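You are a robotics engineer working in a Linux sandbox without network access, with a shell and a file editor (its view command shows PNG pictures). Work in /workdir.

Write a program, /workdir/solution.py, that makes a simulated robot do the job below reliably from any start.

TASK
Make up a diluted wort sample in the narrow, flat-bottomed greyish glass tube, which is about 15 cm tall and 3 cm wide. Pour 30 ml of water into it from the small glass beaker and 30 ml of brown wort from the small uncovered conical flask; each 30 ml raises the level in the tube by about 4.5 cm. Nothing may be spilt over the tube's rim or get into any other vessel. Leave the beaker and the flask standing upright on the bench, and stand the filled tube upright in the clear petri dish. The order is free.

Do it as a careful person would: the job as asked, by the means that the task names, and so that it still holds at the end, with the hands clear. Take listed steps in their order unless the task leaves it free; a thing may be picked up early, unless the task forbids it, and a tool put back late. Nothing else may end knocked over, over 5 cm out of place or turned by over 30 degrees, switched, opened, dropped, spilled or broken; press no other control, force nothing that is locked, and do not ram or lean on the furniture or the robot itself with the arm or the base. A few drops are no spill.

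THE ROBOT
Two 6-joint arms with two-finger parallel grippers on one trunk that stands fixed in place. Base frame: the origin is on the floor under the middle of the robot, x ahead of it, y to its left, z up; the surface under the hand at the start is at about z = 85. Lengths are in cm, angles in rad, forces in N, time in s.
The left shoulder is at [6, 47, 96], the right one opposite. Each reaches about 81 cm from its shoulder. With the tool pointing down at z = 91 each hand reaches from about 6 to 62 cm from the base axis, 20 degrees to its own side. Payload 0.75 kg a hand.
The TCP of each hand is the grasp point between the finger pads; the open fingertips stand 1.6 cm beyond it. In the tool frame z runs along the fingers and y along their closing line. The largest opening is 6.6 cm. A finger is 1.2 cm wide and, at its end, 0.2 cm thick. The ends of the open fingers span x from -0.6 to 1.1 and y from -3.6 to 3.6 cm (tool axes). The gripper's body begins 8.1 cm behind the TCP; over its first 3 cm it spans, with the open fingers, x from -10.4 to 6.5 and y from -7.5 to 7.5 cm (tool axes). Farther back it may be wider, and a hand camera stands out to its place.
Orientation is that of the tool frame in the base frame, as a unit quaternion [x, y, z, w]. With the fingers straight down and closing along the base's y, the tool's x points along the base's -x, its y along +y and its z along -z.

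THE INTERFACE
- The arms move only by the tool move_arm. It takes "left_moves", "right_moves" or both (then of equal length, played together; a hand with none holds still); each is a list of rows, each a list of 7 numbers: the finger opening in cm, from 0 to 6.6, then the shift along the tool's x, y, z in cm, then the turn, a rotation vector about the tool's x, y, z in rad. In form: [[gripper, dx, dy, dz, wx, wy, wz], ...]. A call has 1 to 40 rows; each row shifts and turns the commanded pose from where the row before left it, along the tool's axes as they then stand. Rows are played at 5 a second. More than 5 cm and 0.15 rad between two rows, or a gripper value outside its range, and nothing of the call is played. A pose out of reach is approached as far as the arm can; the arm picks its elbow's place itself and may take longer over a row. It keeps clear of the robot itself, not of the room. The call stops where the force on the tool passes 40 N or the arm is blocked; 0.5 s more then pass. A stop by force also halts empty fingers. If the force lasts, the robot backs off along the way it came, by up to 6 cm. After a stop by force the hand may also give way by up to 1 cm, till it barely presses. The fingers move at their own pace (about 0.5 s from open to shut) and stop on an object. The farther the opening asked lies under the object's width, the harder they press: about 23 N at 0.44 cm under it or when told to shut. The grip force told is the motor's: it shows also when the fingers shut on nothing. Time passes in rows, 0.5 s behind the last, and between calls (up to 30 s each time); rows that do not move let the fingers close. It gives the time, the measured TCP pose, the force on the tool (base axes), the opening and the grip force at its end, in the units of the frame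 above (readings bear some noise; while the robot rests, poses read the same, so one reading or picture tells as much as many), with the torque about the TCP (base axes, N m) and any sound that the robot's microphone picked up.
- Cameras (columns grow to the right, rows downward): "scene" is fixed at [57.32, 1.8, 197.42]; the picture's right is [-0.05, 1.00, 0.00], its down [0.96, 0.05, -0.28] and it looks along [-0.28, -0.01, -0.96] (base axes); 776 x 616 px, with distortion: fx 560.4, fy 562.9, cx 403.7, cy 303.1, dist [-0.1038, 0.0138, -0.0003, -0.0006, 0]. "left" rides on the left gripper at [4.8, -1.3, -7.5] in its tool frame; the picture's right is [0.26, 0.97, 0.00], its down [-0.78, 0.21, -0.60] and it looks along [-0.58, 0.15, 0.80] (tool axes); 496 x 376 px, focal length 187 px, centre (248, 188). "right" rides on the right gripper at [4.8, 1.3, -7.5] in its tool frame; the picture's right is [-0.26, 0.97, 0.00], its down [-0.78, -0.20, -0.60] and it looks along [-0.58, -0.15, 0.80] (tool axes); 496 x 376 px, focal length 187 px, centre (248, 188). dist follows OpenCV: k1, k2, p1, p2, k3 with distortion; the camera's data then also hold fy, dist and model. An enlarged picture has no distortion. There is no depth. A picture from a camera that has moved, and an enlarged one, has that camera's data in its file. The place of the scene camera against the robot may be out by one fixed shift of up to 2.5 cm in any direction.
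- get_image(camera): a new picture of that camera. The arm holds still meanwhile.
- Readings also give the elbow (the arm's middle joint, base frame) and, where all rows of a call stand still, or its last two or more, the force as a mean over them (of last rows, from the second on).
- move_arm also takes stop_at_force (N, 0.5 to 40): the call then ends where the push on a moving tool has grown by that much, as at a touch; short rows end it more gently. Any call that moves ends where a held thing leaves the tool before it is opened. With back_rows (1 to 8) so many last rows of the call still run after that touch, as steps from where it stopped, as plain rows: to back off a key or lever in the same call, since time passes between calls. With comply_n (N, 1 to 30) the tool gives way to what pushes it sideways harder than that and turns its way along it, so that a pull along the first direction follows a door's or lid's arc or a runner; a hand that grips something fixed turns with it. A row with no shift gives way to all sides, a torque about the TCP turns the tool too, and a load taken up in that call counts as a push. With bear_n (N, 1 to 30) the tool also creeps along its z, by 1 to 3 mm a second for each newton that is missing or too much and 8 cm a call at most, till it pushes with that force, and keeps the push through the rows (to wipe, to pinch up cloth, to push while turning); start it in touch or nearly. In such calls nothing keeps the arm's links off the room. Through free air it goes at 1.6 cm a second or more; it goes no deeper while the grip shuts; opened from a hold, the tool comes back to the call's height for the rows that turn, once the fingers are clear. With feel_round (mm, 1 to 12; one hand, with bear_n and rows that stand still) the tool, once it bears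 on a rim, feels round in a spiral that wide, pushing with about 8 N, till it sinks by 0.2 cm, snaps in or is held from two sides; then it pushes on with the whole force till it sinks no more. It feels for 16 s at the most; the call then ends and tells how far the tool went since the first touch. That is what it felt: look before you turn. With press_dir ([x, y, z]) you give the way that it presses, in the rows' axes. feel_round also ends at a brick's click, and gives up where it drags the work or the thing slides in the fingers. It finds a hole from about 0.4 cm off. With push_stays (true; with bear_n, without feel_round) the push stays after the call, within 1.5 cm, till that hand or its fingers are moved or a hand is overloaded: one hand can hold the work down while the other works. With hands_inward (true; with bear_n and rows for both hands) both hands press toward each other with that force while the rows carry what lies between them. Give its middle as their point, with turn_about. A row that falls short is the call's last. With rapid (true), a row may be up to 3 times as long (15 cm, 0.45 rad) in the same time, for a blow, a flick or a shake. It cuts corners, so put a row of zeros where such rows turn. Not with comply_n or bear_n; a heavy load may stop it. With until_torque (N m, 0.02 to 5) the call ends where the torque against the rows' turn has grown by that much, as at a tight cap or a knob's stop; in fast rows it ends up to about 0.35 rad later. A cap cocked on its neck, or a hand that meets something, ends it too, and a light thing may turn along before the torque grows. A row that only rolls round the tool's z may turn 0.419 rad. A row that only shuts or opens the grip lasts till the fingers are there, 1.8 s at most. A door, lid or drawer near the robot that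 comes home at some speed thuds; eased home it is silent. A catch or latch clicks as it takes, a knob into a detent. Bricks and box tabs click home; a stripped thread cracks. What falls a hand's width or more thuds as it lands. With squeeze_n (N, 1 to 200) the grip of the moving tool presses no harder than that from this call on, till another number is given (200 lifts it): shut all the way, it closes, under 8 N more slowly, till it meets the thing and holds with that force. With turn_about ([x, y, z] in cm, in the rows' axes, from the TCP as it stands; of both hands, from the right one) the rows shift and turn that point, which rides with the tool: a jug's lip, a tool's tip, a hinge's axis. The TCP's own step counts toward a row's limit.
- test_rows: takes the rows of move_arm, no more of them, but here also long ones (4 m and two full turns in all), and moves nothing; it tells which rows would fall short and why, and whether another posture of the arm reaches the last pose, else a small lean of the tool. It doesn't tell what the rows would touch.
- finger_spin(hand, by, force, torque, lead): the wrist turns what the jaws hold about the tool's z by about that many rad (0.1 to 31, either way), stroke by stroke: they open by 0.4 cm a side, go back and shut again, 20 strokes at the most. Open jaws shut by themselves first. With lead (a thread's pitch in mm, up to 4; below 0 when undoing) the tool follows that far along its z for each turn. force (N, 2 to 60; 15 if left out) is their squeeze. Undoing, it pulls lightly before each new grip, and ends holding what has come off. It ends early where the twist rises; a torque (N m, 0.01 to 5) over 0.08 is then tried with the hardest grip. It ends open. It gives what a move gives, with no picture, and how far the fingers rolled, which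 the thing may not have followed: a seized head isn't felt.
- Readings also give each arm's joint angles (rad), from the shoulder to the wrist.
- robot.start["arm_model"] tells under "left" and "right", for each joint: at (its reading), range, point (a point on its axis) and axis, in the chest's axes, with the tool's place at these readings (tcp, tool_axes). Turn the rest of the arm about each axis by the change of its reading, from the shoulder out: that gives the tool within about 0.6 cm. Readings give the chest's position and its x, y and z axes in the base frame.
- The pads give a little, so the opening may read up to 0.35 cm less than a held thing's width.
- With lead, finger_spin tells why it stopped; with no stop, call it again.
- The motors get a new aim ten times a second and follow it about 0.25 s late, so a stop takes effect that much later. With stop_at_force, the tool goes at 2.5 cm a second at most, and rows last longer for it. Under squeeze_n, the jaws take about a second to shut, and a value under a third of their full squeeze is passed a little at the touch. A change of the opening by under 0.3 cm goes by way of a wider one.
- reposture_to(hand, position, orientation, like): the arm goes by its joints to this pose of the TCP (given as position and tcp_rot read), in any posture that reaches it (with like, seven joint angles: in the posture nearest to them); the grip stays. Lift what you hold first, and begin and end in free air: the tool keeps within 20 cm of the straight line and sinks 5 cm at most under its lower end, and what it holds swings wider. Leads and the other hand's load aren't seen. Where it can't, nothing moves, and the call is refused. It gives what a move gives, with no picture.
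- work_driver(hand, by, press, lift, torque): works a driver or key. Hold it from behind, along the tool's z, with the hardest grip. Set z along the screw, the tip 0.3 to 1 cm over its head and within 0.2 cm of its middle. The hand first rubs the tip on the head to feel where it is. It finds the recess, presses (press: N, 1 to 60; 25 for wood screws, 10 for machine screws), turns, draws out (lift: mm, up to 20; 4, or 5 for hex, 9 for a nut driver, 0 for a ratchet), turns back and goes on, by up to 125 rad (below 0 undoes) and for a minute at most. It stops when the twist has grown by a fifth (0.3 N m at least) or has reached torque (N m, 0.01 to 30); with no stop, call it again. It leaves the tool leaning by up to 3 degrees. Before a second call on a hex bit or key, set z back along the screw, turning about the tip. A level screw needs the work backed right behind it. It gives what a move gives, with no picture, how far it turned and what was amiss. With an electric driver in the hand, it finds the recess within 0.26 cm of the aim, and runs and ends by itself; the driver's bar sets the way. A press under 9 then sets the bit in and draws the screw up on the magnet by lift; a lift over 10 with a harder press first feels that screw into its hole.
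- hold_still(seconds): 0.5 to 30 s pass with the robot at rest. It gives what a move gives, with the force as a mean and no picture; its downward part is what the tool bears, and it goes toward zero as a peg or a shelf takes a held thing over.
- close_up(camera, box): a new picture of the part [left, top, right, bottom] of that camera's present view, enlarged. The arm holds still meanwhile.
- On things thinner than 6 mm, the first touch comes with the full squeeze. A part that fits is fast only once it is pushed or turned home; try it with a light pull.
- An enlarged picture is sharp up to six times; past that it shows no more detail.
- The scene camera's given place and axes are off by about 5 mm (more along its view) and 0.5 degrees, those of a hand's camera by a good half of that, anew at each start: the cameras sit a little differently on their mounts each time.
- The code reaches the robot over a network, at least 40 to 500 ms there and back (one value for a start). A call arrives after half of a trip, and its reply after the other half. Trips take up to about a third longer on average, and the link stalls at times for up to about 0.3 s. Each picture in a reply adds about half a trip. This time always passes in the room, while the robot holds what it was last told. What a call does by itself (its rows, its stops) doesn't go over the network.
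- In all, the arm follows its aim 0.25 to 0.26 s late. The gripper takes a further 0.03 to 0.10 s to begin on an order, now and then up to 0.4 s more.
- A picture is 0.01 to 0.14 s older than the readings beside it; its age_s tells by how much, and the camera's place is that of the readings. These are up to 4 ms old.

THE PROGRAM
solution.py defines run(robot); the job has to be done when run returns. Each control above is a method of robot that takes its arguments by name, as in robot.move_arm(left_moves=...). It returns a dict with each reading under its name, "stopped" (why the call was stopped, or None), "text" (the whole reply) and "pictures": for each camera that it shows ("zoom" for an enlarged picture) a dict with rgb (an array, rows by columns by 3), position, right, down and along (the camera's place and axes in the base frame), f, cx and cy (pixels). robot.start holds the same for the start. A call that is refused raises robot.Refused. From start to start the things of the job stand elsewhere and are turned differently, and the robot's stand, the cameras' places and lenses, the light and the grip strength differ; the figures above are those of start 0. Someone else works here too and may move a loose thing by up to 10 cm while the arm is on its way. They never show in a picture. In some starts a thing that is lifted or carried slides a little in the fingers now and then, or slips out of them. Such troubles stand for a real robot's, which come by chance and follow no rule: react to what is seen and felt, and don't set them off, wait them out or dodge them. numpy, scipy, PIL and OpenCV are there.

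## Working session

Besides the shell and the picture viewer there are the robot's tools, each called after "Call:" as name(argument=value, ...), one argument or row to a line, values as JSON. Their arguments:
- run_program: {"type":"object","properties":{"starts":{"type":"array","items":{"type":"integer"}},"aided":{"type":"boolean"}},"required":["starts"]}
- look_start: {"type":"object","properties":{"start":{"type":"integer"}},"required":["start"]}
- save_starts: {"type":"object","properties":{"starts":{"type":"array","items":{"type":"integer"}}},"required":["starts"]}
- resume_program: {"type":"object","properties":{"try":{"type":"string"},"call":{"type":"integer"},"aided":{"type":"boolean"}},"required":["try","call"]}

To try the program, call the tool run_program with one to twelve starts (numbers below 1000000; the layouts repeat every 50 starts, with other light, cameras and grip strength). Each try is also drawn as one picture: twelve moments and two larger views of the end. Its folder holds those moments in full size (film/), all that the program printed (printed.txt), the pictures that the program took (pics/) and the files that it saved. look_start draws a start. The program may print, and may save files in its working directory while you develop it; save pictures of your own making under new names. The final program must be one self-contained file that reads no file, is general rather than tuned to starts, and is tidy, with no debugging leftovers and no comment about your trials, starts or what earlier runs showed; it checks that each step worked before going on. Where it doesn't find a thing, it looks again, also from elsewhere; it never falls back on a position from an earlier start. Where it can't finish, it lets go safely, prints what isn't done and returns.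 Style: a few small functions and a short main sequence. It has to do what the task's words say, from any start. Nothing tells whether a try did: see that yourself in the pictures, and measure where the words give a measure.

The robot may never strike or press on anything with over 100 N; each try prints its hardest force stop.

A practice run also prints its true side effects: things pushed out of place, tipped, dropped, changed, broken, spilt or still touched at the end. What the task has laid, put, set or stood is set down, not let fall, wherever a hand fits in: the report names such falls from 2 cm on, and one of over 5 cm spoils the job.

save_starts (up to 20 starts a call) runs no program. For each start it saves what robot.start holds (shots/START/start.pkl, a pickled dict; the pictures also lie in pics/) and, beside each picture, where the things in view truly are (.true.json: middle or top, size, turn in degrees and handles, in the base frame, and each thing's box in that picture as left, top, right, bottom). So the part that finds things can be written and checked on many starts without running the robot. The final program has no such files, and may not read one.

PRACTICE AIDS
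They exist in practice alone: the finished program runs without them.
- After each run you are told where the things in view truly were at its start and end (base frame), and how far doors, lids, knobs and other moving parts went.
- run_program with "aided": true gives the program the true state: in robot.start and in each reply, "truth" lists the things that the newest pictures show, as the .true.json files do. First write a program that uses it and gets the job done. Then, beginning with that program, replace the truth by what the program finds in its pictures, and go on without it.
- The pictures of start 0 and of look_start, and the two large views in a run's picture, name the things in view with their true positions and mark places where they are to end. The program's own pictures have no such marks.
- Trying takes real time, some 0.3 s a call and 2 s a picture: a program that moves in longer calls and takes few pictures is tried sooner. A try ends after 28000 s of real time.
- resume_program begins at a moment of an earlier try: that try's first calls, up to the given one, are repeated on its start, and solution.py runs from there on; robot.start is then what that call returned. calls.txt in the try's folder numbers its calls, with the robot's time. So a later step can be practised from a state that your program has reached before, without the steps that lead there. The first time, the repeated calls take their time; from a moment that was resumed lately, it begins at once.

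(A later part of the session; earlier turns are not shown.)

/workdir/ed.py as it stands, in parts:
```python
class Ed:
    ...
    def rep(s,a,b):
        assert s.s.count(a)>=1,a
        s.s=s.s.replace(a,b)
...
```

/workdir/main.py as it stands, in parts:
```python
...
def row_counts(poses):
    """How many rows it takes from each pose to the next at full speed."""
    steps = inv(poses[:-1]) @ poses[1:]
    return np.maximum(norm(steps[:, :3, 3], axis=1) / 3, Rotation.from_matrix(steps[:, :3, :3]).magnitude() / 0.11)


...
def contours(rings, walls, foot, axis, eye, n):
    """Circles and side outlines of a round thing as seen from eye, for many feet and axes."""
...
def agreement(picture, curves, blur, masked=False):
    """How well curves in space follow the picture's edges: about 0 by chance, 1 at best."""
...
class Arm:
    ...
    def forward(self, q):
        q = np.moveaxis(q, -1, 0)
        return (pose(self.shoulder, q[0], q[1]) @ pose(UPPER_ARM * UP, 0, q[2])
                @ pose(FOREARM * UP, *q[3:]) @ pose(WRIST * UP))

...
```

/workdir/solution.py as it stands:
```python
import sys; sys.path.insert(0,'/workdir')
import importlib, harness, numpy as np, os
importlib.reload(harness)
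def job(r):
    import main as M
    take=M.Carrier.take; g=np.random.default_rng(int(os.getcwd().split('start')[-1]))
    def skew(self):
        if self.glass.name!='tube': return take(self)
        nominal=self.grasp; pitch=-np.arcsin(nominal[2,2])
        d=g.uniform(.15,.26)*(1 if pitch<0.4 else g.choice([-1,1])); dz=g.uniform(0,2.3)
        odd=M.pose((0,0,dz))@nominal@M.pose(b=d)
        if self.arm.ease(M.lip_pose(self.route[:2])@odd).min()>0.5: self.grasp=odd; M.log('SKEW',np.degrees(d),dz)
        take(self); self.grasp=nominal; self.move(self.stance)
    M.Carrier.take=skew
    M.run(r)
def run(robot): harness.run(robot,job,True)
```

```bash
cd /workdir; sed -n 800,1180p main.py
```

```text
        azimuth, distance, height, pitch = x.T
        lens = foot + polar(distance, heading + azimuth, height)
        return pose(lens, heading + azimuth + pi - 0.2 * arm.side, pi / 2 + pitch) @ pose(-arm.lens)

    def margins(x):
        tools = build(x)
        hand, lens = placed(tools, HAND), placed(tools, arm.lens[None])
        apart = (norm(hand[:, :, None] - busy, axis=-1) - HAND[:, 3:] - radii).min((1, 2))
        sight = sight_gap(lens, foot + np.outer(range(14), UP), busy[-2 * len(HAND):], radii[-2 * len(HAND):])
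        ray = foot + (lens - foot) * np.linspace(0.15, 0.6, 8)[:, None]
        return np.array([arm.ease(tools), (apart - 2) / 4, sight - 0.8, lab.clearance(hand, HAND[:, 3]) / 3,
                         lab.clearance(ray, 0, [lab.tube, lab.dish, pourer.glass]) / 2.5])

    def merit(x):
        foot_cut_off = np.maximum(np.arctan2(x[:, 2], x[:, 1]) - x[:, 3] - 0.07, 0)
        return 2 * comfort(margins(x)) - 5 * foot_cut_off - norm((abs(x) - (1.0, 21, 30, 1.0)) * (0.6, 0.04, 0.04, 1), axis=1)

    x, _ = maximise(merit, (-2, 18, 26, 0.8), (2, 28, 34, 1.15))
    log("watch", x, round(_, 2), margins(x[None])[:, 0])
    return build(x), margins(x[None]).min()


def plan_pour(lab, glass):
    hand = plan(lab, glass)
    hand.watch_from, margin = watching_pose(lab, hand)
    hand.margin = min(hand.margin, margin)
    return hand


def handy_places(lab, glass, reaches):
    """Some free places within each (arm, reach), the best first, as (foot, merit); the present one has a bonus."""
    feet = np.r_[[glass.foot], vec(*np.mgrid[28:55:0.5, -30:30:0.5], BENCH).reshape(-1, 3)]
    margins = [(lab.wide["scene"].read(lab.room, feet) - glass.radius - 1) / 3,
               (lab.clearance(feet[:, None], glass.radius, [glass]) - 2) / 6,
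               (norm(feet - lab.dish.foot, axis=1) - glass.radius - 5.5) / 3]
    margins += [1 + (reach - arm.distance(feet)) / 8 for arm, reach in reaches]
    merits = np.minimum(np.min(margins, 0), 1) + 0.1 * np.minimum(margins, 2).mean(0)
    merits[0] += 0.25
    for _ in range(6):
        foot = feet[merits.argmax()]
        yield foot, merits.max()
        merits[norm(feet - foot, axis=1) < 5] = -np.inf


def pouring_place(lab):
    """A place for the tube that is handy for both arms and leaves a free way for both pours and on to the dish."""
    reaches = [(arm, 74) for arm in lab.arms]
    reaches += [(lab.nearer_arm(glass), glass.reach) for glass in (lab.flask, lab.beaker)]
    jobs = ((-3, plan_pour, lab.flask), (-0.5, plan_pour, lab.beaker), (-3, plan, lab.tube, lab.dish.foot))
    present, best, best_merit = lab.tube.foot, None, -np.inf
    for lab.tube.foot, merit in list(handy_places(lab, lab.tube, reaches)):
        for worst, planner, *arguments in jobs:
            if merit > best_merit:
                merit += np.clip(1.5 * (planner(lab, *arguments).margin - 0.7), worst, 0)
                log("station", arguments[0].name, lab.tube.foot, round(merit, 2))
        if merit > best_merit:
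            best, best_merit = lab.tube.foot, merit
    lab.tube.foot = present
    return best


# ---------------------------------------------------------------- handling

class Carrier:
    """An arm that takes a vessel along a route."""

    def __init__(self, lab, arm, glass, grasp, route, margin):
        self.lab, self.arm, self.glass, self.grasp, self.route, self.margin = lab, arm, glass, grasp, route, margin
        self.stance, self.passed, self.holding = route[1], 1, False
        self.watch_from = None          # for a pour, the pose of the other hand

    @property
    def body(self):
        return self.arm.tool @ inv(self.grasp) @ body_pose(self.glass)

    def move(self, stance, speed=10, rate=0.3):
        change = stance - self.stance
        seconds = max(norm(change[:3]) / speed, norm(change[3:]) / rate)
        way, self.stance = blend(self.stance, stance, int(5 * seconds) + 2), stance
        try:
            self.arm.play(self.arm.joints(lip_pose(way) @ self.grasp))
        except Mishap:
            lip = self.arm.tool @ inv(self.grasp)
            self.stance = way[norm(lip_pose(way) - lip, axis=(1, 2)).argmin()]
            raise
        finally:
            lost = self.holding and self.arm.width < 0.12
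            self.holding &= not lost
        if lost:
            raise Mishap(f"the {self.glass.name} slipped from the fingers")

    def go(self, index):
        """Along the route, forward or back, to the stance of that index."""
        while self.passed != index:
            following = self.passed + np.sign(index - self.passed)
            self.move(self.route[following])
            self.passed = following

    def hover(self, stance, height):
        self.move(stance + (0, 0, height, 0, 0))
        self.arm.settle()

    def tip(self, tilt, rate=0.3):
        """Tilt the vessel about its lip over the tube."""
        self.move(np.r_[self.route[-1, :4], tilt], 3, rate)

    def tip_back(self):
        self.move(self.stance + (0, 0, 0.5, 0, -0.12))
        self.move(self.route[3])
        self.arm.rest()

    def adopt(self, body):
        """Note how the vessel is seen to sit in the fingers, and move the hand to make up for it."""
        mark("held", self)
        self.grasp = body_pose(self.glass) @ inv(body) @ self.arm.tool
        self.move(self.stance)
        mark("measured", self)

    def take(self):
        arm, glass = self.arm, self.glass
        if self.margin < -0.6:
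            raise Mishap(f"there is no free way to handle the {glass.name}")
        arm.swing(lip_pose(self.stance) @ self.grasp)
        self.lab.carrier = self
        self.hover(self.route[0], 5)
        mark("hover", self)
        self.lab.check_place(glass, arm)
        self.move(self.route[0], 4)
        arm.settle()
        mark("before grip", self)
        arm.set_jaws(0, squeeze_n=6)
        arm.set_jaws(0, squeeze_n=200)
        mark("gripped", self)
        if not glass.grip_width[0] < arm.width < glass.grip_width[1]:
            raise Mishap(f"the grip on the {glass.name} missed")
        self.holding = True
        self.move(self.route[1], 7)
        mark("lifted", self)

    def straighten(self):
        """Hold the tube upright again if it has swung in the fingers."""
        for _ in range(3):
            self.lab.look(self.arm.name)
            seen = fit_swung(self.lab.zoom(self.arm.name, self.arm.tool[:3, 3] - 3 * UP, 5), self.glass, self.body)
            mark("lean", self)
            if norm((seen - self.body)[:3, 2]) < 0.08:
                break
            self.adopt(seen)

    def set_down(self, stance):
        """Lower the vessel till the hand is felt to be held up, and let go."""
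        if self.glass is self.lab.tube:
            self.straighten()
        self.hover(stance, 4.5)
        mark("held", self)
        for height in np.linspace(3.1, -1.7, 9):
            before = self.arm.tool[2, 3]
            self.move(stance + (0, 0, height, 0, 0), 2)
            if self.lab.state[self.arm.name + "_contact_force"][2] > 7 + 15 * (before - self.arm.tool[2, 3]):
                break
        mark("down %.1f" % height, self)
        self.holding = False
        self.arm.rest()
        self.arm.set_jaws(self.arm.width + 0.6, self.arm.width + 1.5, 6.6)
        mark("released", self)

    def finish(self):
        """Stand the vessel back where it was taken, if it is still held, and lift the hand off it."""
        if self.holding:
            self.move(self.route[self.passed])
            self.arm.rest()
            self.lab.other(self.arm).park()
            self.go(1)
            self.set_down(self.route[0])
        self.arm.set_jaws(6.6)
        self.move(self.route[self.passed])
        self.lab.carrier = None


class Gauge:
    """The free hand's camera, set to watch the tube from the side."""

    def __init__(self, lab, pourer):
        self.lab, self.arm = lab, lab.other(pourer.arm)
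        self.find_level = self.wort_level if pourer.glass is lab.flask else self.surface_level
        self.shift, self.dry, self.zero = np.zeros(3), None, 0

    def view(self, point):
        picture = self.lab.zoom(self.arm.name, point, 10)
        picture.eye += self.shift
        return picture

    def take_post(self, post):
        tube = self.lab.tube
        self.arm.swing(post)
        self.arm.rest()
        self.lab.look(self.arm.name)
        seen, score = fit_standing(self.view(tube.foot + 8 * UP), tube, tube.foot, 2.3, 0.8)
        if score < 0.26:
            raise Mishap("the tube is not seen where it was")
        self.shift = tube.foot - seen

    def walls(self):
        """Lightness and warmth of colour of the tube's far and near wall, a row for each height of SCALE."""
        foot = self.lab.tube.foot
        picture = self.view(foot + 8 * UP)
        away = np.arctan2(*(foot - picture.eye)[1::-1]) + np.linspace(-0.9, 0.9, 41)
        colour = np.log(cv2.GaussianBlur(picture.rgb.astype(np.float32), (0, 0), 1.5) + 10)
        colour = vec(colour.mean(2), colour[..., 0] - colour[..., 2])
        return [picture.read(colour, foot + polar(radius, away, SCALE[:, None])) for radius in (1.45, -1.45)]

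    def wort_level(self):
        """On the far wall, the top of what has turned brown, dark or glinting; drops cover too little to count."""
        light, warm = np.moveaxis(self.walls()[0] - self.dry, -1, 0)
        above = SCALE > min(self.lab.level + 5, 12.5)
        light, warm = light - np.percentile(light[above], 55), warm - np.percentile(warm[above], 35)
        wet = ((warm > 0.028) | (light > 0.1) | (light < -0.2)).astype(np.uint8)
        cover = cv2.morphologyEx(wet, cv2.MORPH_CLOSE, np.ones((5, 1))).mean(1)
        return max(SCALE[np.cumsum(cover - 0.75).argmax()] + 0.1, TUBE_FLOOR)

    def surface_level(self):
        """The height at which both walls show the edge of a surface, brown or not; NaN if there is none."""
        below_less_above = np.outer(np.repeat([1, -1], 6), np.ones(7)) / 42
        far, near = (cv2.filter2D(wall, -1, below_less_above) / (0.08, 0.04) for wall in self.walls())
        edges = np.tanh([norm(far, axis=2), abs(near[..., 0]) + near[..., 1]])
        scores = np.percentile(edges, 30, axis=2).prod(0) * (abs(SCALE - self.lab.level - 2) < 3) * (SCALE < 12)
        log("surface", scores.max().round(2))
        return SCALE[scores.argmax()] if scores.max() > 0.13 else np.nan

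    def tare(self):
        """Note how the dry wall looks, and how the known level reads from here."""
        far, top = self.walls()[0], min(self.lab.level, 11) + 1.3
        self.dry = np.where(SCALE[:, None, None] > top, far, np.median(far[abs(SCALE - top - 0.6) < 0.6], 0))
        level = self.read_at_rest()
        self.zero = np.clip(level - self.lab.level, -0.6, 0.6)
        self.lab.level = level - self.zero

    def read(self):
        level = self.find_level() - self.zero
        mark("level %.2f" % (level + self.zero), self.lab.carrier, seen=self.lab.tube.foot - self.shift)
        return level

    def read_at_rest(self):
        """The level, once two readings agree."""
        level = np.nan
        for _ in range(8):
            self.lab.wait(2)
            last, level = level, self.read()
            if abs(level - last) < 0.15:
                return level
        raise Mishap("the level in the tube cannot be read")


# ---------------------------------------------------------------- the job

def stand(lab, glass, place, base=None):
    """Stand a vessel at a place, on the bench or on a base."""
    if norm(place - glass.foot) > 2.5:
        hand = plan(lab, glass, place)
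        hand.take()
        hand.go(2)
        if base:
            lab.check_place(base, hand.arm)
        hand.set_down(hand.route[3])
        glass.foot = place
        lab.survey()
    if norm((base.foot if base else place) - glass.foot) > 2.5:
        raise Mishap(f"the {glass.name} does not stand where it was put")


def fetch(lab, glass, arms):
    """Bring a vessel to a free place within easy reach of one of the arms."""
    places = [next(handy_places(lab, glass, [(arm, glass.reach - 5)])) for arm in arms]
    stand(lab, glass, max(places, key=lambda place: place[1])[0])


def arrange(lab):
    """Stand vessels and tube so that both arms can work at the tube."""
    for glass in (lab.flask, lab.beaker):
        nearest = lab.nearer_arm(glass).distance(glass.foot)
        if nearest > glass.reach:
            fetch(lab, glass, [arm for arm in lab.arms if arm.distance(glass.foot) <= max(nearest, glass.reach + 10)])
    stand(lab, lab.tube, pouring_place(lab))


def trickle(hand, gauge, target):
    """Tilt on while watching the level, no farther than the missing liquid calls for."""
    lab, gain, times, tilts = hand.lab, hand.glass.gain, [], []
    enough = max(target - AFTERFLOW, lab.level + 0.15)
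    while hand.stance[4] < hand.route[-1, 4]:
        lab.level = max(lab.level, gauge.read())
        if lab.level > enough:
            break
        times.append(lab.state["clock"])
        tilts.append(np.arccos(hand.body[2, 2]))
        under_way = gain * max(tilts[-1] - np.interp(times[-1] - FLOW_LAG, times, tilts), 0)
        hand.tip(hand.stance[4] + np.clip(target - lab.level - under_way, 0.05, 0.6) / gain)


def dose(hand, gauge, target):
    """Tilt on by what brings most of the missing liquid, and let it run out."""
    rise = 0.6 * (target - gauge.lab.level) + 0.8
    hand.tip(min(hand.stance[4] + rise / hand.glass.gain, hand.route[-1, 4]), 0.012)
    hand.lab.wait(FLOW_LAG - 1)


def pour(lab, glass, let_flow):
    """Pour from a vessel, in as many goes as it takes to raise the level in the tube by one portion."""
    target = lab.targets.setdefault(glass, lab.level + PORTION)
    if lab.level > target - SHORTFALL:
        return
    hand = plan_pour(lab, glass)
    if hand.margin < (0.1 if glass.spout is None else 0.35):
        fetch(lab, glass, [hand.arm])
        hand = plan_pour(lab, glass)
    gauge = Gauge(lab, hand)
    hand.take()
    hand.go(2)
    hand.arm.rest()
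    gauge.take_post(hand.watch_from)
    hand.go(3)
    hand.arm.settle()
    hand.arm.rest()
    gauge.tare()
    middle = hand.stance[:3] - polar(5, hand.stance[3])
    hand.adopt(fit_held([gauge.view(middle), lab.zoom("scene", middle, 10)], glass, hand.body))
    tilt = glass.onset - 0.1
    for _ in range(8):
        if lab.level > target - SHORTFALL:
            return lab.survey()
        hand.tip(tilt)
        hand.arm.settle()
        let_flow(hand, gauge, target)
        tilt = hand.stance[4] - 0.4 / glass.gain
        hand.tip_back()
        lab.level = gauge.read_at_rest()
        mark("final level %.2f" % (lab.level + gauge.zero), hand, seen=lab.tube.foot - gauge.shift)
    raise Mishap(f"too little has come from the {glass.name}")


def serve(lab):
    stand(lab, lab.tube, lab.dish.foot + 0.4 * UP, lab.dish)


def log(*a): pass
def mark(*a, **k): pass


def attempt(lab, step, *arguments):
    """Try a step till it has worked, with a fresh look at the bench after each mishap."""
    for tries in range(7):
        try:
            if tries:
                lab.survey()
            step(lab, *arguments)
            return True
        except (Mishap, lab.robot.Refused) as why:
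            print("Mishap:", why)
            log("MISHAP", why)
    return False


def prepare(lab):
    lab.clear_hands()
    calibrate(lab)
    lab.survey()


def run(robot):
    lab = Lab(robot)
    steps = {"finding the glassware": (prepare,),
             "making room to pour": (arrange,),
             "pouring the wort": (pour, lab.flask, trickle),
             "pouring the water": (pour, lab.beaker, dose),
             "standing the tube in the dish": (serve,)}
    for done, step in enumerate(steps.values()):
        if not attempt(lab, *step):
            attempt(lab, Lab.clear_hands)
            print("Not done:", ", ".join(list(steps)[done:]))
            return
    print(f"Done: the tube stands in the dish, filled to {lab.level:.1f} cm.")
```

```bash
cd /workdir; cat lg.sh; grep -n -B14 -A18 "fell short" runs/033_start686/log.txt | cut -c1-260
```

```text
#!/bin/bash
grep -v -e tips -e ' fit ' -e 'MARK ~' runs/$1/log.txt | sed 's/MARK //; s/true-believed//; s/array//g; s/  */ /g' | cut -c1-170
270-#303 t=497 MARK gripped tube w=2.94 tilt 0.3 true 2 true-believed [-0.13  0.06  0.23] lag [ 0.03  0.03 -0.23]
271-#304 t=500 MARK ~ tube w=2.94 tilt 0.9 true 1 true-believed [-0.05  0.07  0.28] lag [-0.12  0.06 -0.7 ]
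272-#304 t=500 MARK lifted tube w=2.94 tilt 0.9 true 1 true-believed [-0.05  0.07  0.28] lag [-0.12  0.06 -0.7 ]
273-#305 t=502 MARK ~ tube w=2.94 tilt 0.5 true 9 true-believed [ 0.52  0.15 -0.37] lag [-0.02  0.04 -0.26]
274-#306 t=505 MARK ~ tube w=2.90 tilt 0.5 true 9 true-believed [ 0.29  0.44 -0.64] lag [-0.02  0.23 -0.4 ]
275-#308 t=505 fit dish [64.26  3.96 85.  ] 0.72
276-#310 t=505 swung [0.09 0.5 ] [-11.99  -0.14] 0.85
277-#310 t=505 MARK lean tube w=2.90 tilt 0.5 true 9 true-believed [ 0.29  0.54 -0.64] lag [-0.02  0.23 -0.4 ]
278-#310 t=505 MARK held tube w=2.90 tilt 0.5 true 9 true-believed [ 0.29  0.54 -0.64] lag [-0.02  0.23 -0.4 ]
279-#311 t=513 MARK ~ tube w=2.90 tilt 2.9 true 6 true-believed [ 0.05  0.21 -0.74] lag [ 0.01  0.25 -3.99]
280-#311 t=513 MARK measured tube w=2.90 tilt 2.9 true 6 true-believed [ 0.05  0.21 -0.74] lag [ 0.01  0.25 -3.99]
281-#313 t=513 swung [-0.01 -0.03] [2.35 0.25] 0.84
282-#313 t=513 MARK lean tube w=2.90 tilt 2.9 true 6 true-believed [ 0.05  0.21 -0.74] lag [ 0.01  0.25 -3.99]
283-#314 t=515 move_arm TEXT ['right hand out of reach, approached as far as the arm can: row 1 (row 1: the arm is stretched; short by 0.6 cm and 0.0 rad)'] None
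284:#314 t=515 MISHAP the right hand fell short
285-#315 t=516 MARK ~ tube w=2.90 tilt 1.6 true 2 true-believed [ 0.09  0.29 -0.75] lag [-0.13 -0.23  2.16]
286-#317 t=519 move_arm TEXT ['stopped in row 6 (right hand): the force on the tool passed its limit at 40 N (the readings are from after the stop); the commanded pose is now the measured one'] stopped in row 6 (right hand): the force on the tool passed its li
287-#317 t=519 INCH [ 0.81  1.18  0.33 -0.61  0.58  0.67]
288-#320 t=522 MISHAP row 2 steps farther than a row can; nothing moved
289-#322 t=534 MARK ~ tube w=2.79 tilt 1.1 true 2 true-believed [-0.06  0.12 -0.46] lag [-0.04 -0.15  1.26]
290-#324 t=537 move_arm TEXT ['stopped in row 7 (right hand): the force on the tool passed its limit at 40 N (the readings are from after the stop); the commanded pose is now the measured one'] stopped in row 7 (right hand): the force on the tool passed its li
291-#324 t=537 INCH [ 0.81  1.14  0.42 -0.66  0.56  0.74]
292-#333 t=552 MARK ~ tube w=2.74 tilt 0.4 true 2 true-believed [-0.12  0.02 -0.02] lag [ 0.3  -0.16 -0.31]
293-#335 t=552 swung [-0.03  0.33] [-3.77  0.25] 0.88
294-#335 t=552 MARK lean tube w=2.74 tilt 0.4 true 2 true-believed [-0.12  0.02 -0.02] lag [ 0.3  -0.16 -0.31]
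295-#336 t=554 MARK ~ tube w=2.74 tilt 0.5 true 2 true-believed [-0.2   0.   -0.02] lag [ 0.36 -0.24  0.22]
296-#338 t=556 MARK held tube w=2.74 tilt 0.2 true 2 true-believed [-0.14 -0.07 -0.08] lag [ 0.02 -0.02 -0.12]
297-#339 t=557 MARK ~ tube w=2.74 tilt 0.3 true 2 true-believed [-0.2   0.   -0.01] lag [0.06 0.08 0.21]
298-#340 t=559 MARK ~ tube w=2.74 tilt 0.3 true 2 true-believed [-0.15 -0.09 -0.05] lag [0.01 0.06 0.25]
299-#341 t=560 MARK ~ tube w=2.74 tilt 0.3 true 2 true-believed [-0.26 -0.04 -0.07] lag [0.02 0.02 0.17]
300-#342 t=561 MARK ~ tube w=2.74 tilt 0.3 true 2 true-believed [-0.19 -0.02 -0.05] lag [0.04 0.1  0.15]
301-#343 t=562 MARK ~ tube w=2.74 tilt 0.3 true 2 true-believed [-0.21 -0.02 -0.05] lag [0.07 0.1  0.15]
302-#344 t=564 MARK ~ tube w=2.74 tilt 0.3 true 2 true-believed [-0.17  0.01 -0.04] lag [0.03 0.08 0.24]
```

```bash
cd /workdir; grep -n -B12 -A10 "fell short" runs/033_start857/log.txt | cut -c1-260; cat rec.py
```

```text
52-#72 t=215 MARK lean tube w=2.88 tilt 0.7 true 1 true-believed [ 0.85 -0.12 -1.25] lag [-0.01 -0.11 -0.73]
53-#73 t=217 MARK ~ tube w=2.88 tilt 1.3 true 2 true-believed [ 0.88 -0.25 -1.25] lag [ 0.13 -0.09 -1.56]
54-#78 t=222 MARK held tube w=2.88 tilt 0.3 true 1 true-believed [ 0.87 -0.25 -1.27] lag [ 0.03 -0.1  -0.03]
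55-#79 t=223 MARK ~ tube w=2.88 tilt 0.1 true 1 true-believed [ 0.9  -0.3  -1.27] lag [ 0.1  -0.05 -0.13]
56-#80 t=224 MARK ~ tube w=2.88 tilt 0.2 true 1 true-believed [ 0.86 -0.3  -1.27] lag [ 0.14  0.05 -0.33]
57-#81 t=226 MARK ~ tube w=2.88 tilt 0.2 true 1 true-believed [ 0.91 -0.25 -1.25] lag [ 0.09  0.1  -0.35]
58-#82 t=227 MARK ~ tube w=2.88 tilt 0.5 true 1 true-believed [ 0.88 -0.24 -1.21] lag [0.19 0.1  0.31]
59-#83 t=228 MARK ~ tube w=2.88 tilt 1.0 true 1 true-believed [ 0.85 -0.3  -1.22] lag [ 0.21 -0.01  0.53]
60-#84 t=229 MARK ~ tube w=2.88 tilt 1.6 true 1 true-believed [ 0.85 -0.15 -1.22] lag [ 0.28 -0.13  1.14]
61-#84 t=229 MARK down 0.1 tube w=2.88 tilt 1.6 true 1 true-believed [ 0.85 -0.15 -1.22] lag [ 0.28 -0.13  1.14]
62-#88 t=234 MARK released tube w=6.58 tilt 1.6 true 0 true-believed [ 0.56 -0.17 -1.53] lag [0.12 0.06 1.58]
63-#91 t=239 move_arm TEXT ['left hand out of reach, approached as far as the arm can: row 6 (row 6: the arm is stretched; short by 0.9 cm and 0.0 rad)'] None
64:#91 t=239 MISHAP the left hand fell short
65-#94 t=245 fit flask [36.78 28.55 85.  ] 0.74
66-#95 t=245 fit beaker [37.83 -5.91 85.  ] 0.79
67-#96 t=245 fit dish [68.91 -9.62 85.  ] 0.81
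68-#97 t=245 fit tube [ 35.   -17.09  85.  ] 0.67
69-#97 t=245 survey [('flask', array([-0.42, -0.15])), ('beaker', array([-0.57, -0.01])), ('dish', array([-0.89, -0.02])), ('tube', array([-0.6 ,  0.11]))]
70-#97 t=245 plan flask left 1 [ 0.24 -1.68 -0.72 16.4  11.65 -0.09  0.04] 0.02 [1.44 2.06 0.98 2.39 0.98 0.77 1.06 0.77]
71-#97 t=245 watch [ 1.   20.89 29.99  1.  ] -0.0 [1.46 1.96 1.51 2.59 4.42]
72-#97 t=245 station flask [ 35.   -17.09  85.  ] 1.1
73-#97 t=245 plan beaker right -1 [ 1.45  2.86  0.19  5.5  16.75 -0.18  0.05] 0.05 [0.9  0.98 0.9  1.21 0.94 7.53 1.85 8.05]
74-#97 t=245 watch [-1.05 26.81 30.07  1.03] -0.24 [ 1.16  0.97  1.03  4.93 12.12]
"""Development only: records every call of a try, and loads the record again."""
import time, pickle, numpy as np, cv2, glob, os
np.set_printoptions(precision=2,suppress=True,linewidth=190)
NAMES={'tube':'comparison tube','beaker':'small beaker','flask':'small wort flask','dish':'petri dish'}
class Rec:
    def __init__(s,robot):
        s.r=robot; s.start=robot.start; s.Refused=robot.Refused; s.n=0; s.tag=''; s.log=print; s.truth={}; s.f=open('rec.pkl','wb'); s.see(robot.start); s.last=robot.start
    def see(s,r):
        for t in r.get('truth') or []:
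            for k,v in NAMES.items():
                if t['name']==v:
                    o=s.truth.get(k)
                    if o and np.linalg.norm(np.subtract(o['centre'],t['centre']))>0.6 and min(x.get(a+'_grip_width',9) for x in (r,s.last) for a in('left','right'))>6: s.log('MOVED',k,o['centre'],t['centre'],t['tilt'],r.get('left_position'),r.get('right_position'))
                    s.truth[k]=t
    def note(s,kind,**kw):
        pickle.dump(dict(n=s.n,call=kind,tag=s.tag,truth=dict(s.truth),**kw),s.f); s.f.flush()
    def __getattr__(s,name):
        def call(**kw):
            s.n+=1
            t0=time.time(); r=getattr(s.r,name)(**kw); wall=time.time()-t0; s.see(r)
            if 'left_position' in r: s.last=r
            for k,p in (r.get('pictures') or {}).items(): p['id']=f'{s.n:03d}_{k}'
            pics={k:{a:b for a,b in p.items() if a!='rgb'} for k,p in (r.get('pictures') or {}).items()}
            ex=[l for l in r['text'].split('\n') if not l.startswith(('left_','right_','chest','clock','stops so far')) and 'joints allow' not in l]
            if (ex or r['stopped']) and not pics: s.log(f'{name} TEXT',ex,r['stopped'])
            s.note(name,wall=wall,kw=kw,pics=pics,read={k:v for k,v in s.last.items() if k not in('pictures','truth','arm_model')})
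            return r
        return call
def load(d):
    out=[]
    with open(d+'/rec.pkl','rb') as f:
        while True:
            try: out.append(pickle.load(f))
            except EOFError: break
    files=iter(sorted((f for f in glob.glob(d+'/pics/*.png') if '/000_' not in f),key=lambda f:int(os.path.basename(f).split('_')[0])))
    for e in out:
        e['dir']=d
        if e.get('pics'): e['file']=next(files)
    return out
def pic(e):
    p=dict(list(e['pics'].values())[0]); p['rgb']=cv2.imread(e['file'])[...,::-1].copy(); return p
def sheet(ims,cols,w,out='m.png'):
    ims=[cv2.resize(i,(w,int(i.shape[0]*w/i.shape[1])),interpolation=cv2.INTER_AREA if w<i.shape[1] else cv2.INTER_CUBIC) for i in ims]
    h=max(i.shape[0] for i in ims); ims=[np.pad(i,((0,h-i.shape[0]),(0,0),(0,0))) for i in ims]
    while len(ims)%cols: ims.append(ims[0]*0)
    cv2.imwrite(out,np.vstack([np.hstack(ims[i:i+cols]) for i in range(0,len(ims),cols)]))
def pictures(E):
    """call number -> main.Picture as the program had it"""
    import main as M
    out={}
    for a,b in zip(E,E[1:]):
        if a.get('pics') and b['call']=='picture':
            def make(a=a,b=b):
                p=M.Picture(pic(a),np.eye(4)); p.eye=b['eye'].copy(); p.axes=b['axes']; p.camera=a['kw']['camera']; p.truth=a['truth']; p.read_=a['read']; return p
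            out[a['n']]=make
    return out
def draw(p,sets,k=2):
    im=cv2.resize(p.rgb[...,::-1],None,fx=k,fy=k,interpolation=cv2.INTER_CUBIC)
    for curves,col in sets:
        for c in curves:
            for z in p.pixels(c).ravel():
                if abs(z)<5000: cv2.circle(im,(int(z.real*k),int(z.imag*k)),1,col,-1)
    return im
```

```bash
cd /workdir; ls runs | wc -l; for d in runs/0[1-3]*; do if [ -f $d/log.txt ]; then n=$(grep -c -e "MISHAP.*left the tool" -e "MISHAP.*slipped" $d/log.txt); if [ $n -gt 0 ]; then echo "== $d $(tail -1 $d/printed.txt | cut -c1-70)"; grep -B3 -e "MISHAP.*left the tool" -e "MISHAP.*slipped" $d/log.txt | grep -e MARK -e MISHAP| cut -c1-130 | tail -4; fi; fi; done; ls runs/033_start808
```

```text
114
== runs/016_start17 Done: the tube stands in the dish, filled to 10.2 cm.
#88 t=239 MARK before grip flask w=6.56 tilt 0.1 true 0 true-believed [-0.11  0.17 -0.06] lag [ 0.09 -0.02  0.06]
#90 t=242 MARK gripped flask w=3.41 tilt 0.2 true 0 true-believed [0.   0.15 0.14] lag [-0.02  0.02 -0.14]
#95 t=256 MISHAP stopped in row 11 (left hand): the held thing left the tool; the commanded pose is now the measured one
== runs/017_start5 Done: the tube stands in the dish, filled to 9.4 cm.
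#271 t=340 MARK before grip tube w=6.60 tilt 0.2 true 0 true-believed [-0.62  0.85 -0.11] lag [0.01 0.05 0.11]
#273 t=342 MARK gripped tube w=2.67 tilt 0.2 true 1 true-believed [-0.65  0.95  0.09] lag [ 0.03  0.06 -0.09]
#278 t=357 MISHAP stopped in row 10 (left hand): the held thing left the tool; the commanded pose is now the measured one
== runs/019_start17 Done: the tube stands in the dish, filled to 10.4 cm.
#178 t=263 MARK before grip beaker w=6.59 tilt 0.1 true 0 true-believed [-0.18  0.11 -0.06] lag [0.09 0.1  0.11]
#180 t=266 MARK gripped beaker w=0.38 tilt 0.2 true 0 true-believed [-0.21  0.36  0.01] lag [0.11 0.06 0.05]
#184 t=278 MISHAP the beaker slipped from the fingers
== runs/023_start21 Done: the tube stands in the dish, filled to 9.1 cm.
#134 t=320 MARK before grip flask w=6.55 tilt 0.3 true 0 true-believed [ 0.38 -0.28 -0.02] lag [0.09 0.03 0.02]
#136 t=323 MARK gripped flask w=3.28 tilt 0.0 true 0 true-believed [ 0.52 -0.62  0.08] lag [ 0.04  0.14 -0.08]
#137 t=326 MISHAP stopped in row 13 (left hand): the held thing left the tool; the commanded pose is now the measured one
== runs/023_start37 Done: the tube stands in the dish, filled to 9.5 cm.
#66 t=184 MARK ~ beaker w=0.48 tilt 0.9 true 0 true-believed [0.29 0.19 0.21] lag [-0.17 -0.13 -0.97]
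#66 t=184 MARK lifted beaker w=0.48 tilt 0.9 true 0 true-believed [0.29 0.19 0.21] lag [-0.17 -0.13 -0.97]
#67 t=186 MISHAP stopped in row 7 (left hand): the held thing left the tool; the commanded pose is now the measured one
== runs/028_start372 Done: the tube stands in the dish, filled to 9.1 cm.
#95 t=198 MISHAP stopped in row 10 (left hand): the held thing left the tool; the commanded pose is now the measured one
#112 t=234 MARK before grip flask w=6.59 tilt 0.2 true 0 true-believed [ 0.18  0.14 -0.15] lag [-0.05  0.09  0.15]
#114 t=237 MARK gripped flask w=3.28 tilt 0.7 true 1 true-believed [-0.04 -0.16 -0.27] lag [0.13 0.03 0.37]
#115 t=240 MISHAP stopped in row 11 (left hand): the held thing left the tool; the commanded pose is now the measured one
== runs/031_start477 Done: the tube stands in the dish, filled to 9.5 cm.
#242 t=414 MARK before grip beaker w=6.59 tilt 0.2 true 0 true-believed [0.47 0.55 0.04] lag [ 0.14 -0.07  0.01]
#244 t=416 MARK gripped beaker w=0.38 tilt 0.3 true 1 true-believed [0.73 0.14 0.1 ] lag [ 0.09 -0.06 -0.06]
#245 t=419 MISHAP the beaker slipped from the fingers
== runs/033_start686 Done: the tube stands in the dish, filled to 9.2 cm.
#84 t=171 MARK before grip flask w=6.60 tilt 0.2 true 0 true-believed [-0.27  0.42 -0.06] lag [-0.01 -0.02  0.06]
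#86 t=174 MARK gripped flask w=3.21 tilt 0.0 true 1 true-believed [-0.25  0.22  0.06] lag [-0.01  0.09 -0.06]
#87 t=176 MISHAP stopped in row 12 (left hand): the held thing left the tool; the commanded pose is now the measured one
== runs/033_start808 Done: the tube stands in the dish, filled to 9.1 cm.
#56 t=117 MARK before grip flask w=6.60 tilt 0.2 true 0 true-believed [-0.2  -0.26 -0.03] lag [0.11 0.13 0.03]
#58 t=120 MARK gripped flask w=3.30 tilt 0.5 true 1 true-believed [ 0.01 -0.37  0.14] lag [-0.09  0.11 -0.14]
#59 t=124 MISHAP stopped in row 13 (left hand): the held thing left the tool; the commanded pose is now the measured one
calls.txt
film
film.png
log.txt
main_used.py
pics
printed.txt
rec.pkl
solution.py
```

```bash
cd /workdir; for d in runs/0[1-3]*; do echo "$d $(tail -1 $d/printed.txt | cut -c1-90)"; done | tail -95
```

```text
runs/011_start35 17.0 right [ 14. -25. 117.] [14.22, -24.53, 116.3] [1.225, -0.325, 0.0, 1.559, -0.005, 1.9
runs/011_start5 16.1 right [ 14. -25. 117.] [14.3, -24.5, 116.45] [1.218, -0.325, 0.0, 1.553, -0.002, 1.93
runs/012_start13 TypeError: 'NoneType' object is not subscriptable
runs/012_start14 it found no way there; nothing moved
runs/012_start2 it found no way there; nothing moved
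runs/012_start21    #68 reposture_to TEXT ['heard: thud', 'stopped (left hand): the held thing left the too
runs/013_start0 the tube has been moved
runs/014_start28 
runs/015_start24 the tube has been moved
runs/015_start4 main.Mishap: not seen standing on the bench: tube
runs/015_start7 main.Mishap: not seen standing on the bench: tube
runs/016_start1 Done: the tube stands in the dish, filled to 9.1 cm.
runs/016_start10 Not done: making room to pour, pouring the wort, pouring the water, standing the tube in t
runs/016_start13 Not done: pouring the wort, pouring the water, standing the tube in the dish
runs/016_start14 Not done: making room to pour, pouring the wort, pouring the water, standing the tube in t
runs/016_start17 Done: the tube stands in the dish, filled to 10.2 cm.
runs/016_start2 Not done: making room to pour, pouring the wort, pouring the water, standing the tube in t
runs/016_start24 Done: the tube stands in the dish, filled to 8.8 cm.
runs/016_start30 Not done: pouring the water, standing the tube in the dish
runs/016_start32 Not done: pouring the water, standing the tube in the dish
runs/016_start4 Done: the tube stands in the dish, filled to 8.2 cm.
runs/016_start5 Not done: making room to pour, pouring the wort, pouring the water, standing the tube in t
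runs/016_start8 Done: the tube stands in the dish, filled to 10.4 cm.
runs/017_start1 Done: the tube stands in the dish, filled to 10.0 cm.
runs/017_start10 Not done: pouring the water, standing the tube in the dish
runs/017_start13 Done: the tube stands in the dish, filled to 12.0 cm.
runs/017_start14 Not done: pouring the water, standing the tube in the dish
runs/017_start2 Done: the tube stands in the dish, filled to 10.2 cm.
runs/017_start30 Done: the tube stands in the dish, filled to 9.8 cm.
runs/017_start32 Done: the tube stands in the dish, filled to 9.1 cm.
runs/017_start5 Done: the tube stands in the dish, filled to 9.4 cm.
runs/018_start10 Not done: pouring the water, standing the tube in the dish
runs/018_start13 Done: the tube stands in the dish, filled to 9.5 cm.
runs/018_start14 Done: the tube stands in the dish, filled to 9.3 cm.
runs/018_start17 Done: the tube stands in the dish, filled to 9.7 cm.
runs/018_start2 Done: the tube stands in the dish, filled to 9.5 cm.
runs/018_start28 Done: the tube stands in the dish, filled to 9.6 cm.
runs/019_start10 Not done: pouring the water, standing the tube in the dish
runs/019_start17 Done: the tube stands in the dish, filled to 10.4 cm.
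runs/019_start2 Not done: pouring the water, standing the tube in the dish
runs/019_start28 Not done: pouring the water, standing the tube in the dish
runs/019_start56 Not done: pouring the wort, pouring the water, standing the tube in the dish
runs/019_start59 Not done: pouring the wort, pouring the water, standing the tube in the dish
runs/020_start59 
runs/021_start59 
runs/022_start10 Done: the tube stands in the dish, filled to 9.6 cm.
runs/022_start5 Done: the tube stands in the dish, filled to 9.2 cm.
runs/022_start56 Done: the tube stands in the dish, filled to 9.6 cm.
runs/022_start59 Done: the tube stands in the dish, filled to 9.3 cm.
runs/023_start2 Done: the tube stands in the dish, filled to 9.3 cm.
runs/023_start21 Done: the tube stands in the dish, filled to 9.1 cm.
runs/023_start23 Done: the tube stands in the dish, filled to 9.8 cm.
runs/023_start34 Done: the tube stands in the dish, filled to 9.2 cm.
runs/023_start37 Done: the tube stands in the dish, filled to 9.5 cm.
runs/023_start5 Done: the tube stands in the dish, filled to 9.4 cm.
runs/024_start37 Done: the tube stands in the dish, filled to 9.2 cm.
runs/025_start111 Done: the tube stands in the dish, filled to 9.8 cm.
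runs/025_start162 Done: the tube stands in the dish, filled to 9.4 cm.
runs/025_start215 Done: the tube stands in the dish, filled to 9.2 cm.
runs/025_start268 Done: the tube stands in the dish, filled to 9.4 cm.
runs/025_start320 Done: the tube stands in the dish, filled to 10.0 cm.
runs/025_start37 Done: the tube stands in the dish, filled to 9.7 cm.
runs/025_start372 Done: the tube stands in the dish, filled to 9.1 cm.
runs/025_start425 Done: the tube stands in the dish, filled to 10.0 cm.
runs/026_start372 
runs/027_start372 200 0.36 28.3 [46.2, -7.3, 103.8] -33.0 56
runs/028_start111 Done: the tube stands in the dish, filled to 10.0 cm.
runs/028_start372 Done: the tube stands in the dish, filled to 9.1 cm.
runs/028_start477 Not done: finding the glassware, making room to pour, pouring the wort, pouring the water,
runs/028_start529 Done: the tube stands in the dish, filled to 9.8 cm.
runs/028_start581 Done: the tube stands in the dish, filled to 8.8 cm.
runs/028_start633 Done: the tube stands in the dish, filled to 9.6 cm.
runs/028_start686 Not done: making room to pour, pouring the wort, pouring the water, standing the tube in t
runs/028_start738 Done: the tube stands in the dish, filled to 9.3 cm.
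runs/028_start789 Done: the tube stands in the dish, filled to 9.0 cm.
runs/029_start686 EXC KeyError('left')
runs/030_start686 {'name': 'comparison tube', 'centre': [39.4, -4.9, 94.2], 'size': [3.2, 3.2, 15.0], 'yaw':
runs/031_start477 Done: the tube stands in the dish, filled to 9.5 cm.
runs/031_start686 Not done: standing the tube in the dish
runs/031_start803 Done: the tube stands in the dish, filled to 10.0 cm.
runs/031_start808 Done: the tube stands in the dish, filled to 9.7 cm.
runs/031_start813 Done: the tube stands in the dish, filled to 8.8 cm.
runs/031_start819 Done: the tube stands in the dish, filled to 9.5 cm.
runs/032_start477 
runs/032_start686 
runs/032_start803 EXC Mishap('the tube is not seen where it was')
runs/032_start808 
runs/032_start813 
runs/032_start819 EXC Mishap('the tube is not seen where it was')
runs/033_start111 Done: the tube stands in the dish, filled to 9.5 cm.
runs/033_start686 Done: the tube stands in the dish, filled to 9.2 cm.
runs/033_start808 Done: the tube stands in the dish, filled to 9.1 cm.
runs/033_start851 Done: the tube stands in the dish, filled to 9.3 cm.
runs/033_start857 Done: the tube stands in the dish, filled to 9.4 cm.
runs/033_start866 Done: the tube stands in the dish, filled to 9.7 cm.
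```

```bash
cd /workdir; cat ed.py; python3 - <<'E'
from ed import Ed
with Ed() as e:
    e.rep('''        run_up = np.linspace(*angles[:2], int(row_counts(self.forward(angles[:2]))[0]) + 2)[1:-1]
        poses = self.forward(np.r_[run_up, angles[1:]])
''','''        counts = row_counts(self.forward(angles)).astype(int) + 2
        poses = self.forward(np.concatenate([np.linspace(*leg)[1:] for leg in zip(angles, angles[1:], counts)]))
''')
    e.rep('"""Go to a list of joint angles and through it, one a row."""','"""Go through a list of joint angles, one a row or, where they lie far apart, in more."""')
E
cp dev_solution.py solution.py; cat solution.py; cat harness.py; cat mk.py
```

```text
class Ed:
    def __init__(s,f='main.py'): s.f=f; s.s=open(f).read()
    def rep(s,a,b):
        assert s.s.count(a)>=1,a
        s.s=s.s.replace(a,b)
    def between(s,a,b,new):
        i=s.s.index(a); j=s.s.index(b,i) if b else len(s.s); s.s=s.s[:i]+new+s.s[j:]
    def __enter__(s): return s
    def __exit__(s,t,*a):
        if t is None: open(s.f,'w').write(s.s)
import sys; sys.path.insert(0,'/workdir')
import harness
def run(robot): harness.run(robot,None,True)
import sys; sys.path.insert(0,'/workdir')
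import numpy as np, traceback, importlib, shutil, time, os, pickle, glob
import main, rec
importlib.reload(rec); importlib.reload(main)
def run(robot,job=None,cached=False):
    shutil.copy('/workdir/main.py','main_used.py')
    r=rec.Rec(robot); f=open('log.txt','w'); t0=time.process_time()
    def log(*a):
        print(f'#{r.n} t={r.last["clock"]:.0f}',*a,file=f,flush=True)
    r.log=log
    def mark(tag,c=None,**kw):
        s=''
        if c is not None:
            g=c.glass; body=c.arm.tool@np.linalg.inv(c.grasp)@main.body_pose(g)
            mid=main.placed(body,np.array([[0,0,g.height/2]]))[0]; tilt=np.degrees(np.arccos(np.clip(body[2,2],-1,1)))
            t=r.truth.get(g.name)
            s=f'{g.name} w={c.arm.width:.2f} tilt {tilt:.1f}'
            if t: s+=f' true {t["tilt"]} true-believed {np.array(t["centre"])-mid}'
            s+=f' lag {c.arm.tool[:3,3]-c.arm.forward(c.arm.goal)[:3,3]}'
            kw.update(believed=body,tool=c.arm.tool,glass=g.name,tube=c.lab.tube.foot,arm=c.arm.name)
        log('MARK',tag,s); r.note('mark',mark=tag,**kw)
    main.log=log; main.mark=mark
    move=main.Carrier.move
    def cmove(self,*a,**k):
        move(self,*a,**k)
        if self.holding: mark('~',self)
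    main.Carrier.move=cmove
    init=main.Picture.__init__
    def pinit(self,*a,**k):
        init(self,*a,**k); r.note('picture',eye=self.eye.copy(),axes=self.axes.copy())
    main.Picture.__init__=pinit
    cal=main.calibrate; cf=(['-']+sorted(glob.glob('/workdir/runs/*_start'+os.getcwd().split('start')[-1]+'/calib.pkl')))[-1]
    def calibrate(lab):
        if cached and os.path.exists(cf):
            lab.scene_correction,lab.arms[0].offsets,lab.arms[1].offsets=pickle.load(open(cf,'rb'))
        else:
            cal(lab); pickle.dump((lab.scene_correction,lab.arms[0].offsets,lab.arms[1].offsets),open('calib.pkl','wb'))
    main.calibrate=calibrate
    try: (job or main.run)(r)
    except Exception as x: print('EXC',repr(x)); log(traceback.format_exc())
    log('END cpu',round(time.process_time()-t0),{k:(v['centre'],v['tilt']) for k,v in r.truth.items()})
"""main.py -> solution.py without the development hooks"""
import re
s=open('main.py').read()
s=s.replace('def log(*a): pass\ndef mark(*a, **k): pass\n\n\n','')
s=''.join(l for l in s.splitlines(True) if not re.match(r'\s+(log|mark)\(',l))
s=s.replace('''    foot, score = maximise(lambda feet: standing_match(picture, glass, feet, 2.0, masked=True),
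                           near - reach, near + reach, int(2000 * width))
    return foot, score
''','''    return maximise(lambda feet: standing_match(picture, glass, feet, 2.0, masked=True),
                    near - reach, near + reach, int(2000 * width))
''')
s=s.replace('''        level = self.find_level() - self.zero
        return level
''','''        return self.find_level() - self.zero
''')
assert 'truth' not in s and not re.search(r'(?<![.\w])(log|mark)\(',s)
compile(s,'solution.py','exec'); open('solution.py','w').write(s)
print(len(s.splitlines()),'lines, longest',max(map(len,s.splitlines())))
```

```bash
cd /workdir; python3 - <<'E'
from ed import Ed
with Ed() as e:
    e.rep('counts = row_counts(self.forward(angles)).astype(int) + 2','counts = (row_counts(self.forward(angles)) / 1.3).astype(int) + 2')
    e.rep('''        return sum(agreement(picture, contours((), ((r, 4.5), (r, 11.5)), T[:, :3, 3], T[:, :3, 2], picture.eye, 180), 0.5)
                   for r in (tube.radius, tube.radius - 0.1)) / 2
''','''        outlines = [contours((), ((r, 4.5), (r, 11.5)), T[:, :3, 3], T[:, :3, 2], picture.eye, 180)
                    for r in (tube.radius, tube.radius - 0.1)]
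        return np.mean([agreement(picture, outline, 0.5) for outline in outlines], 0)
''')
E
cp main.py main_v12.py
```

```text
(no output)
```

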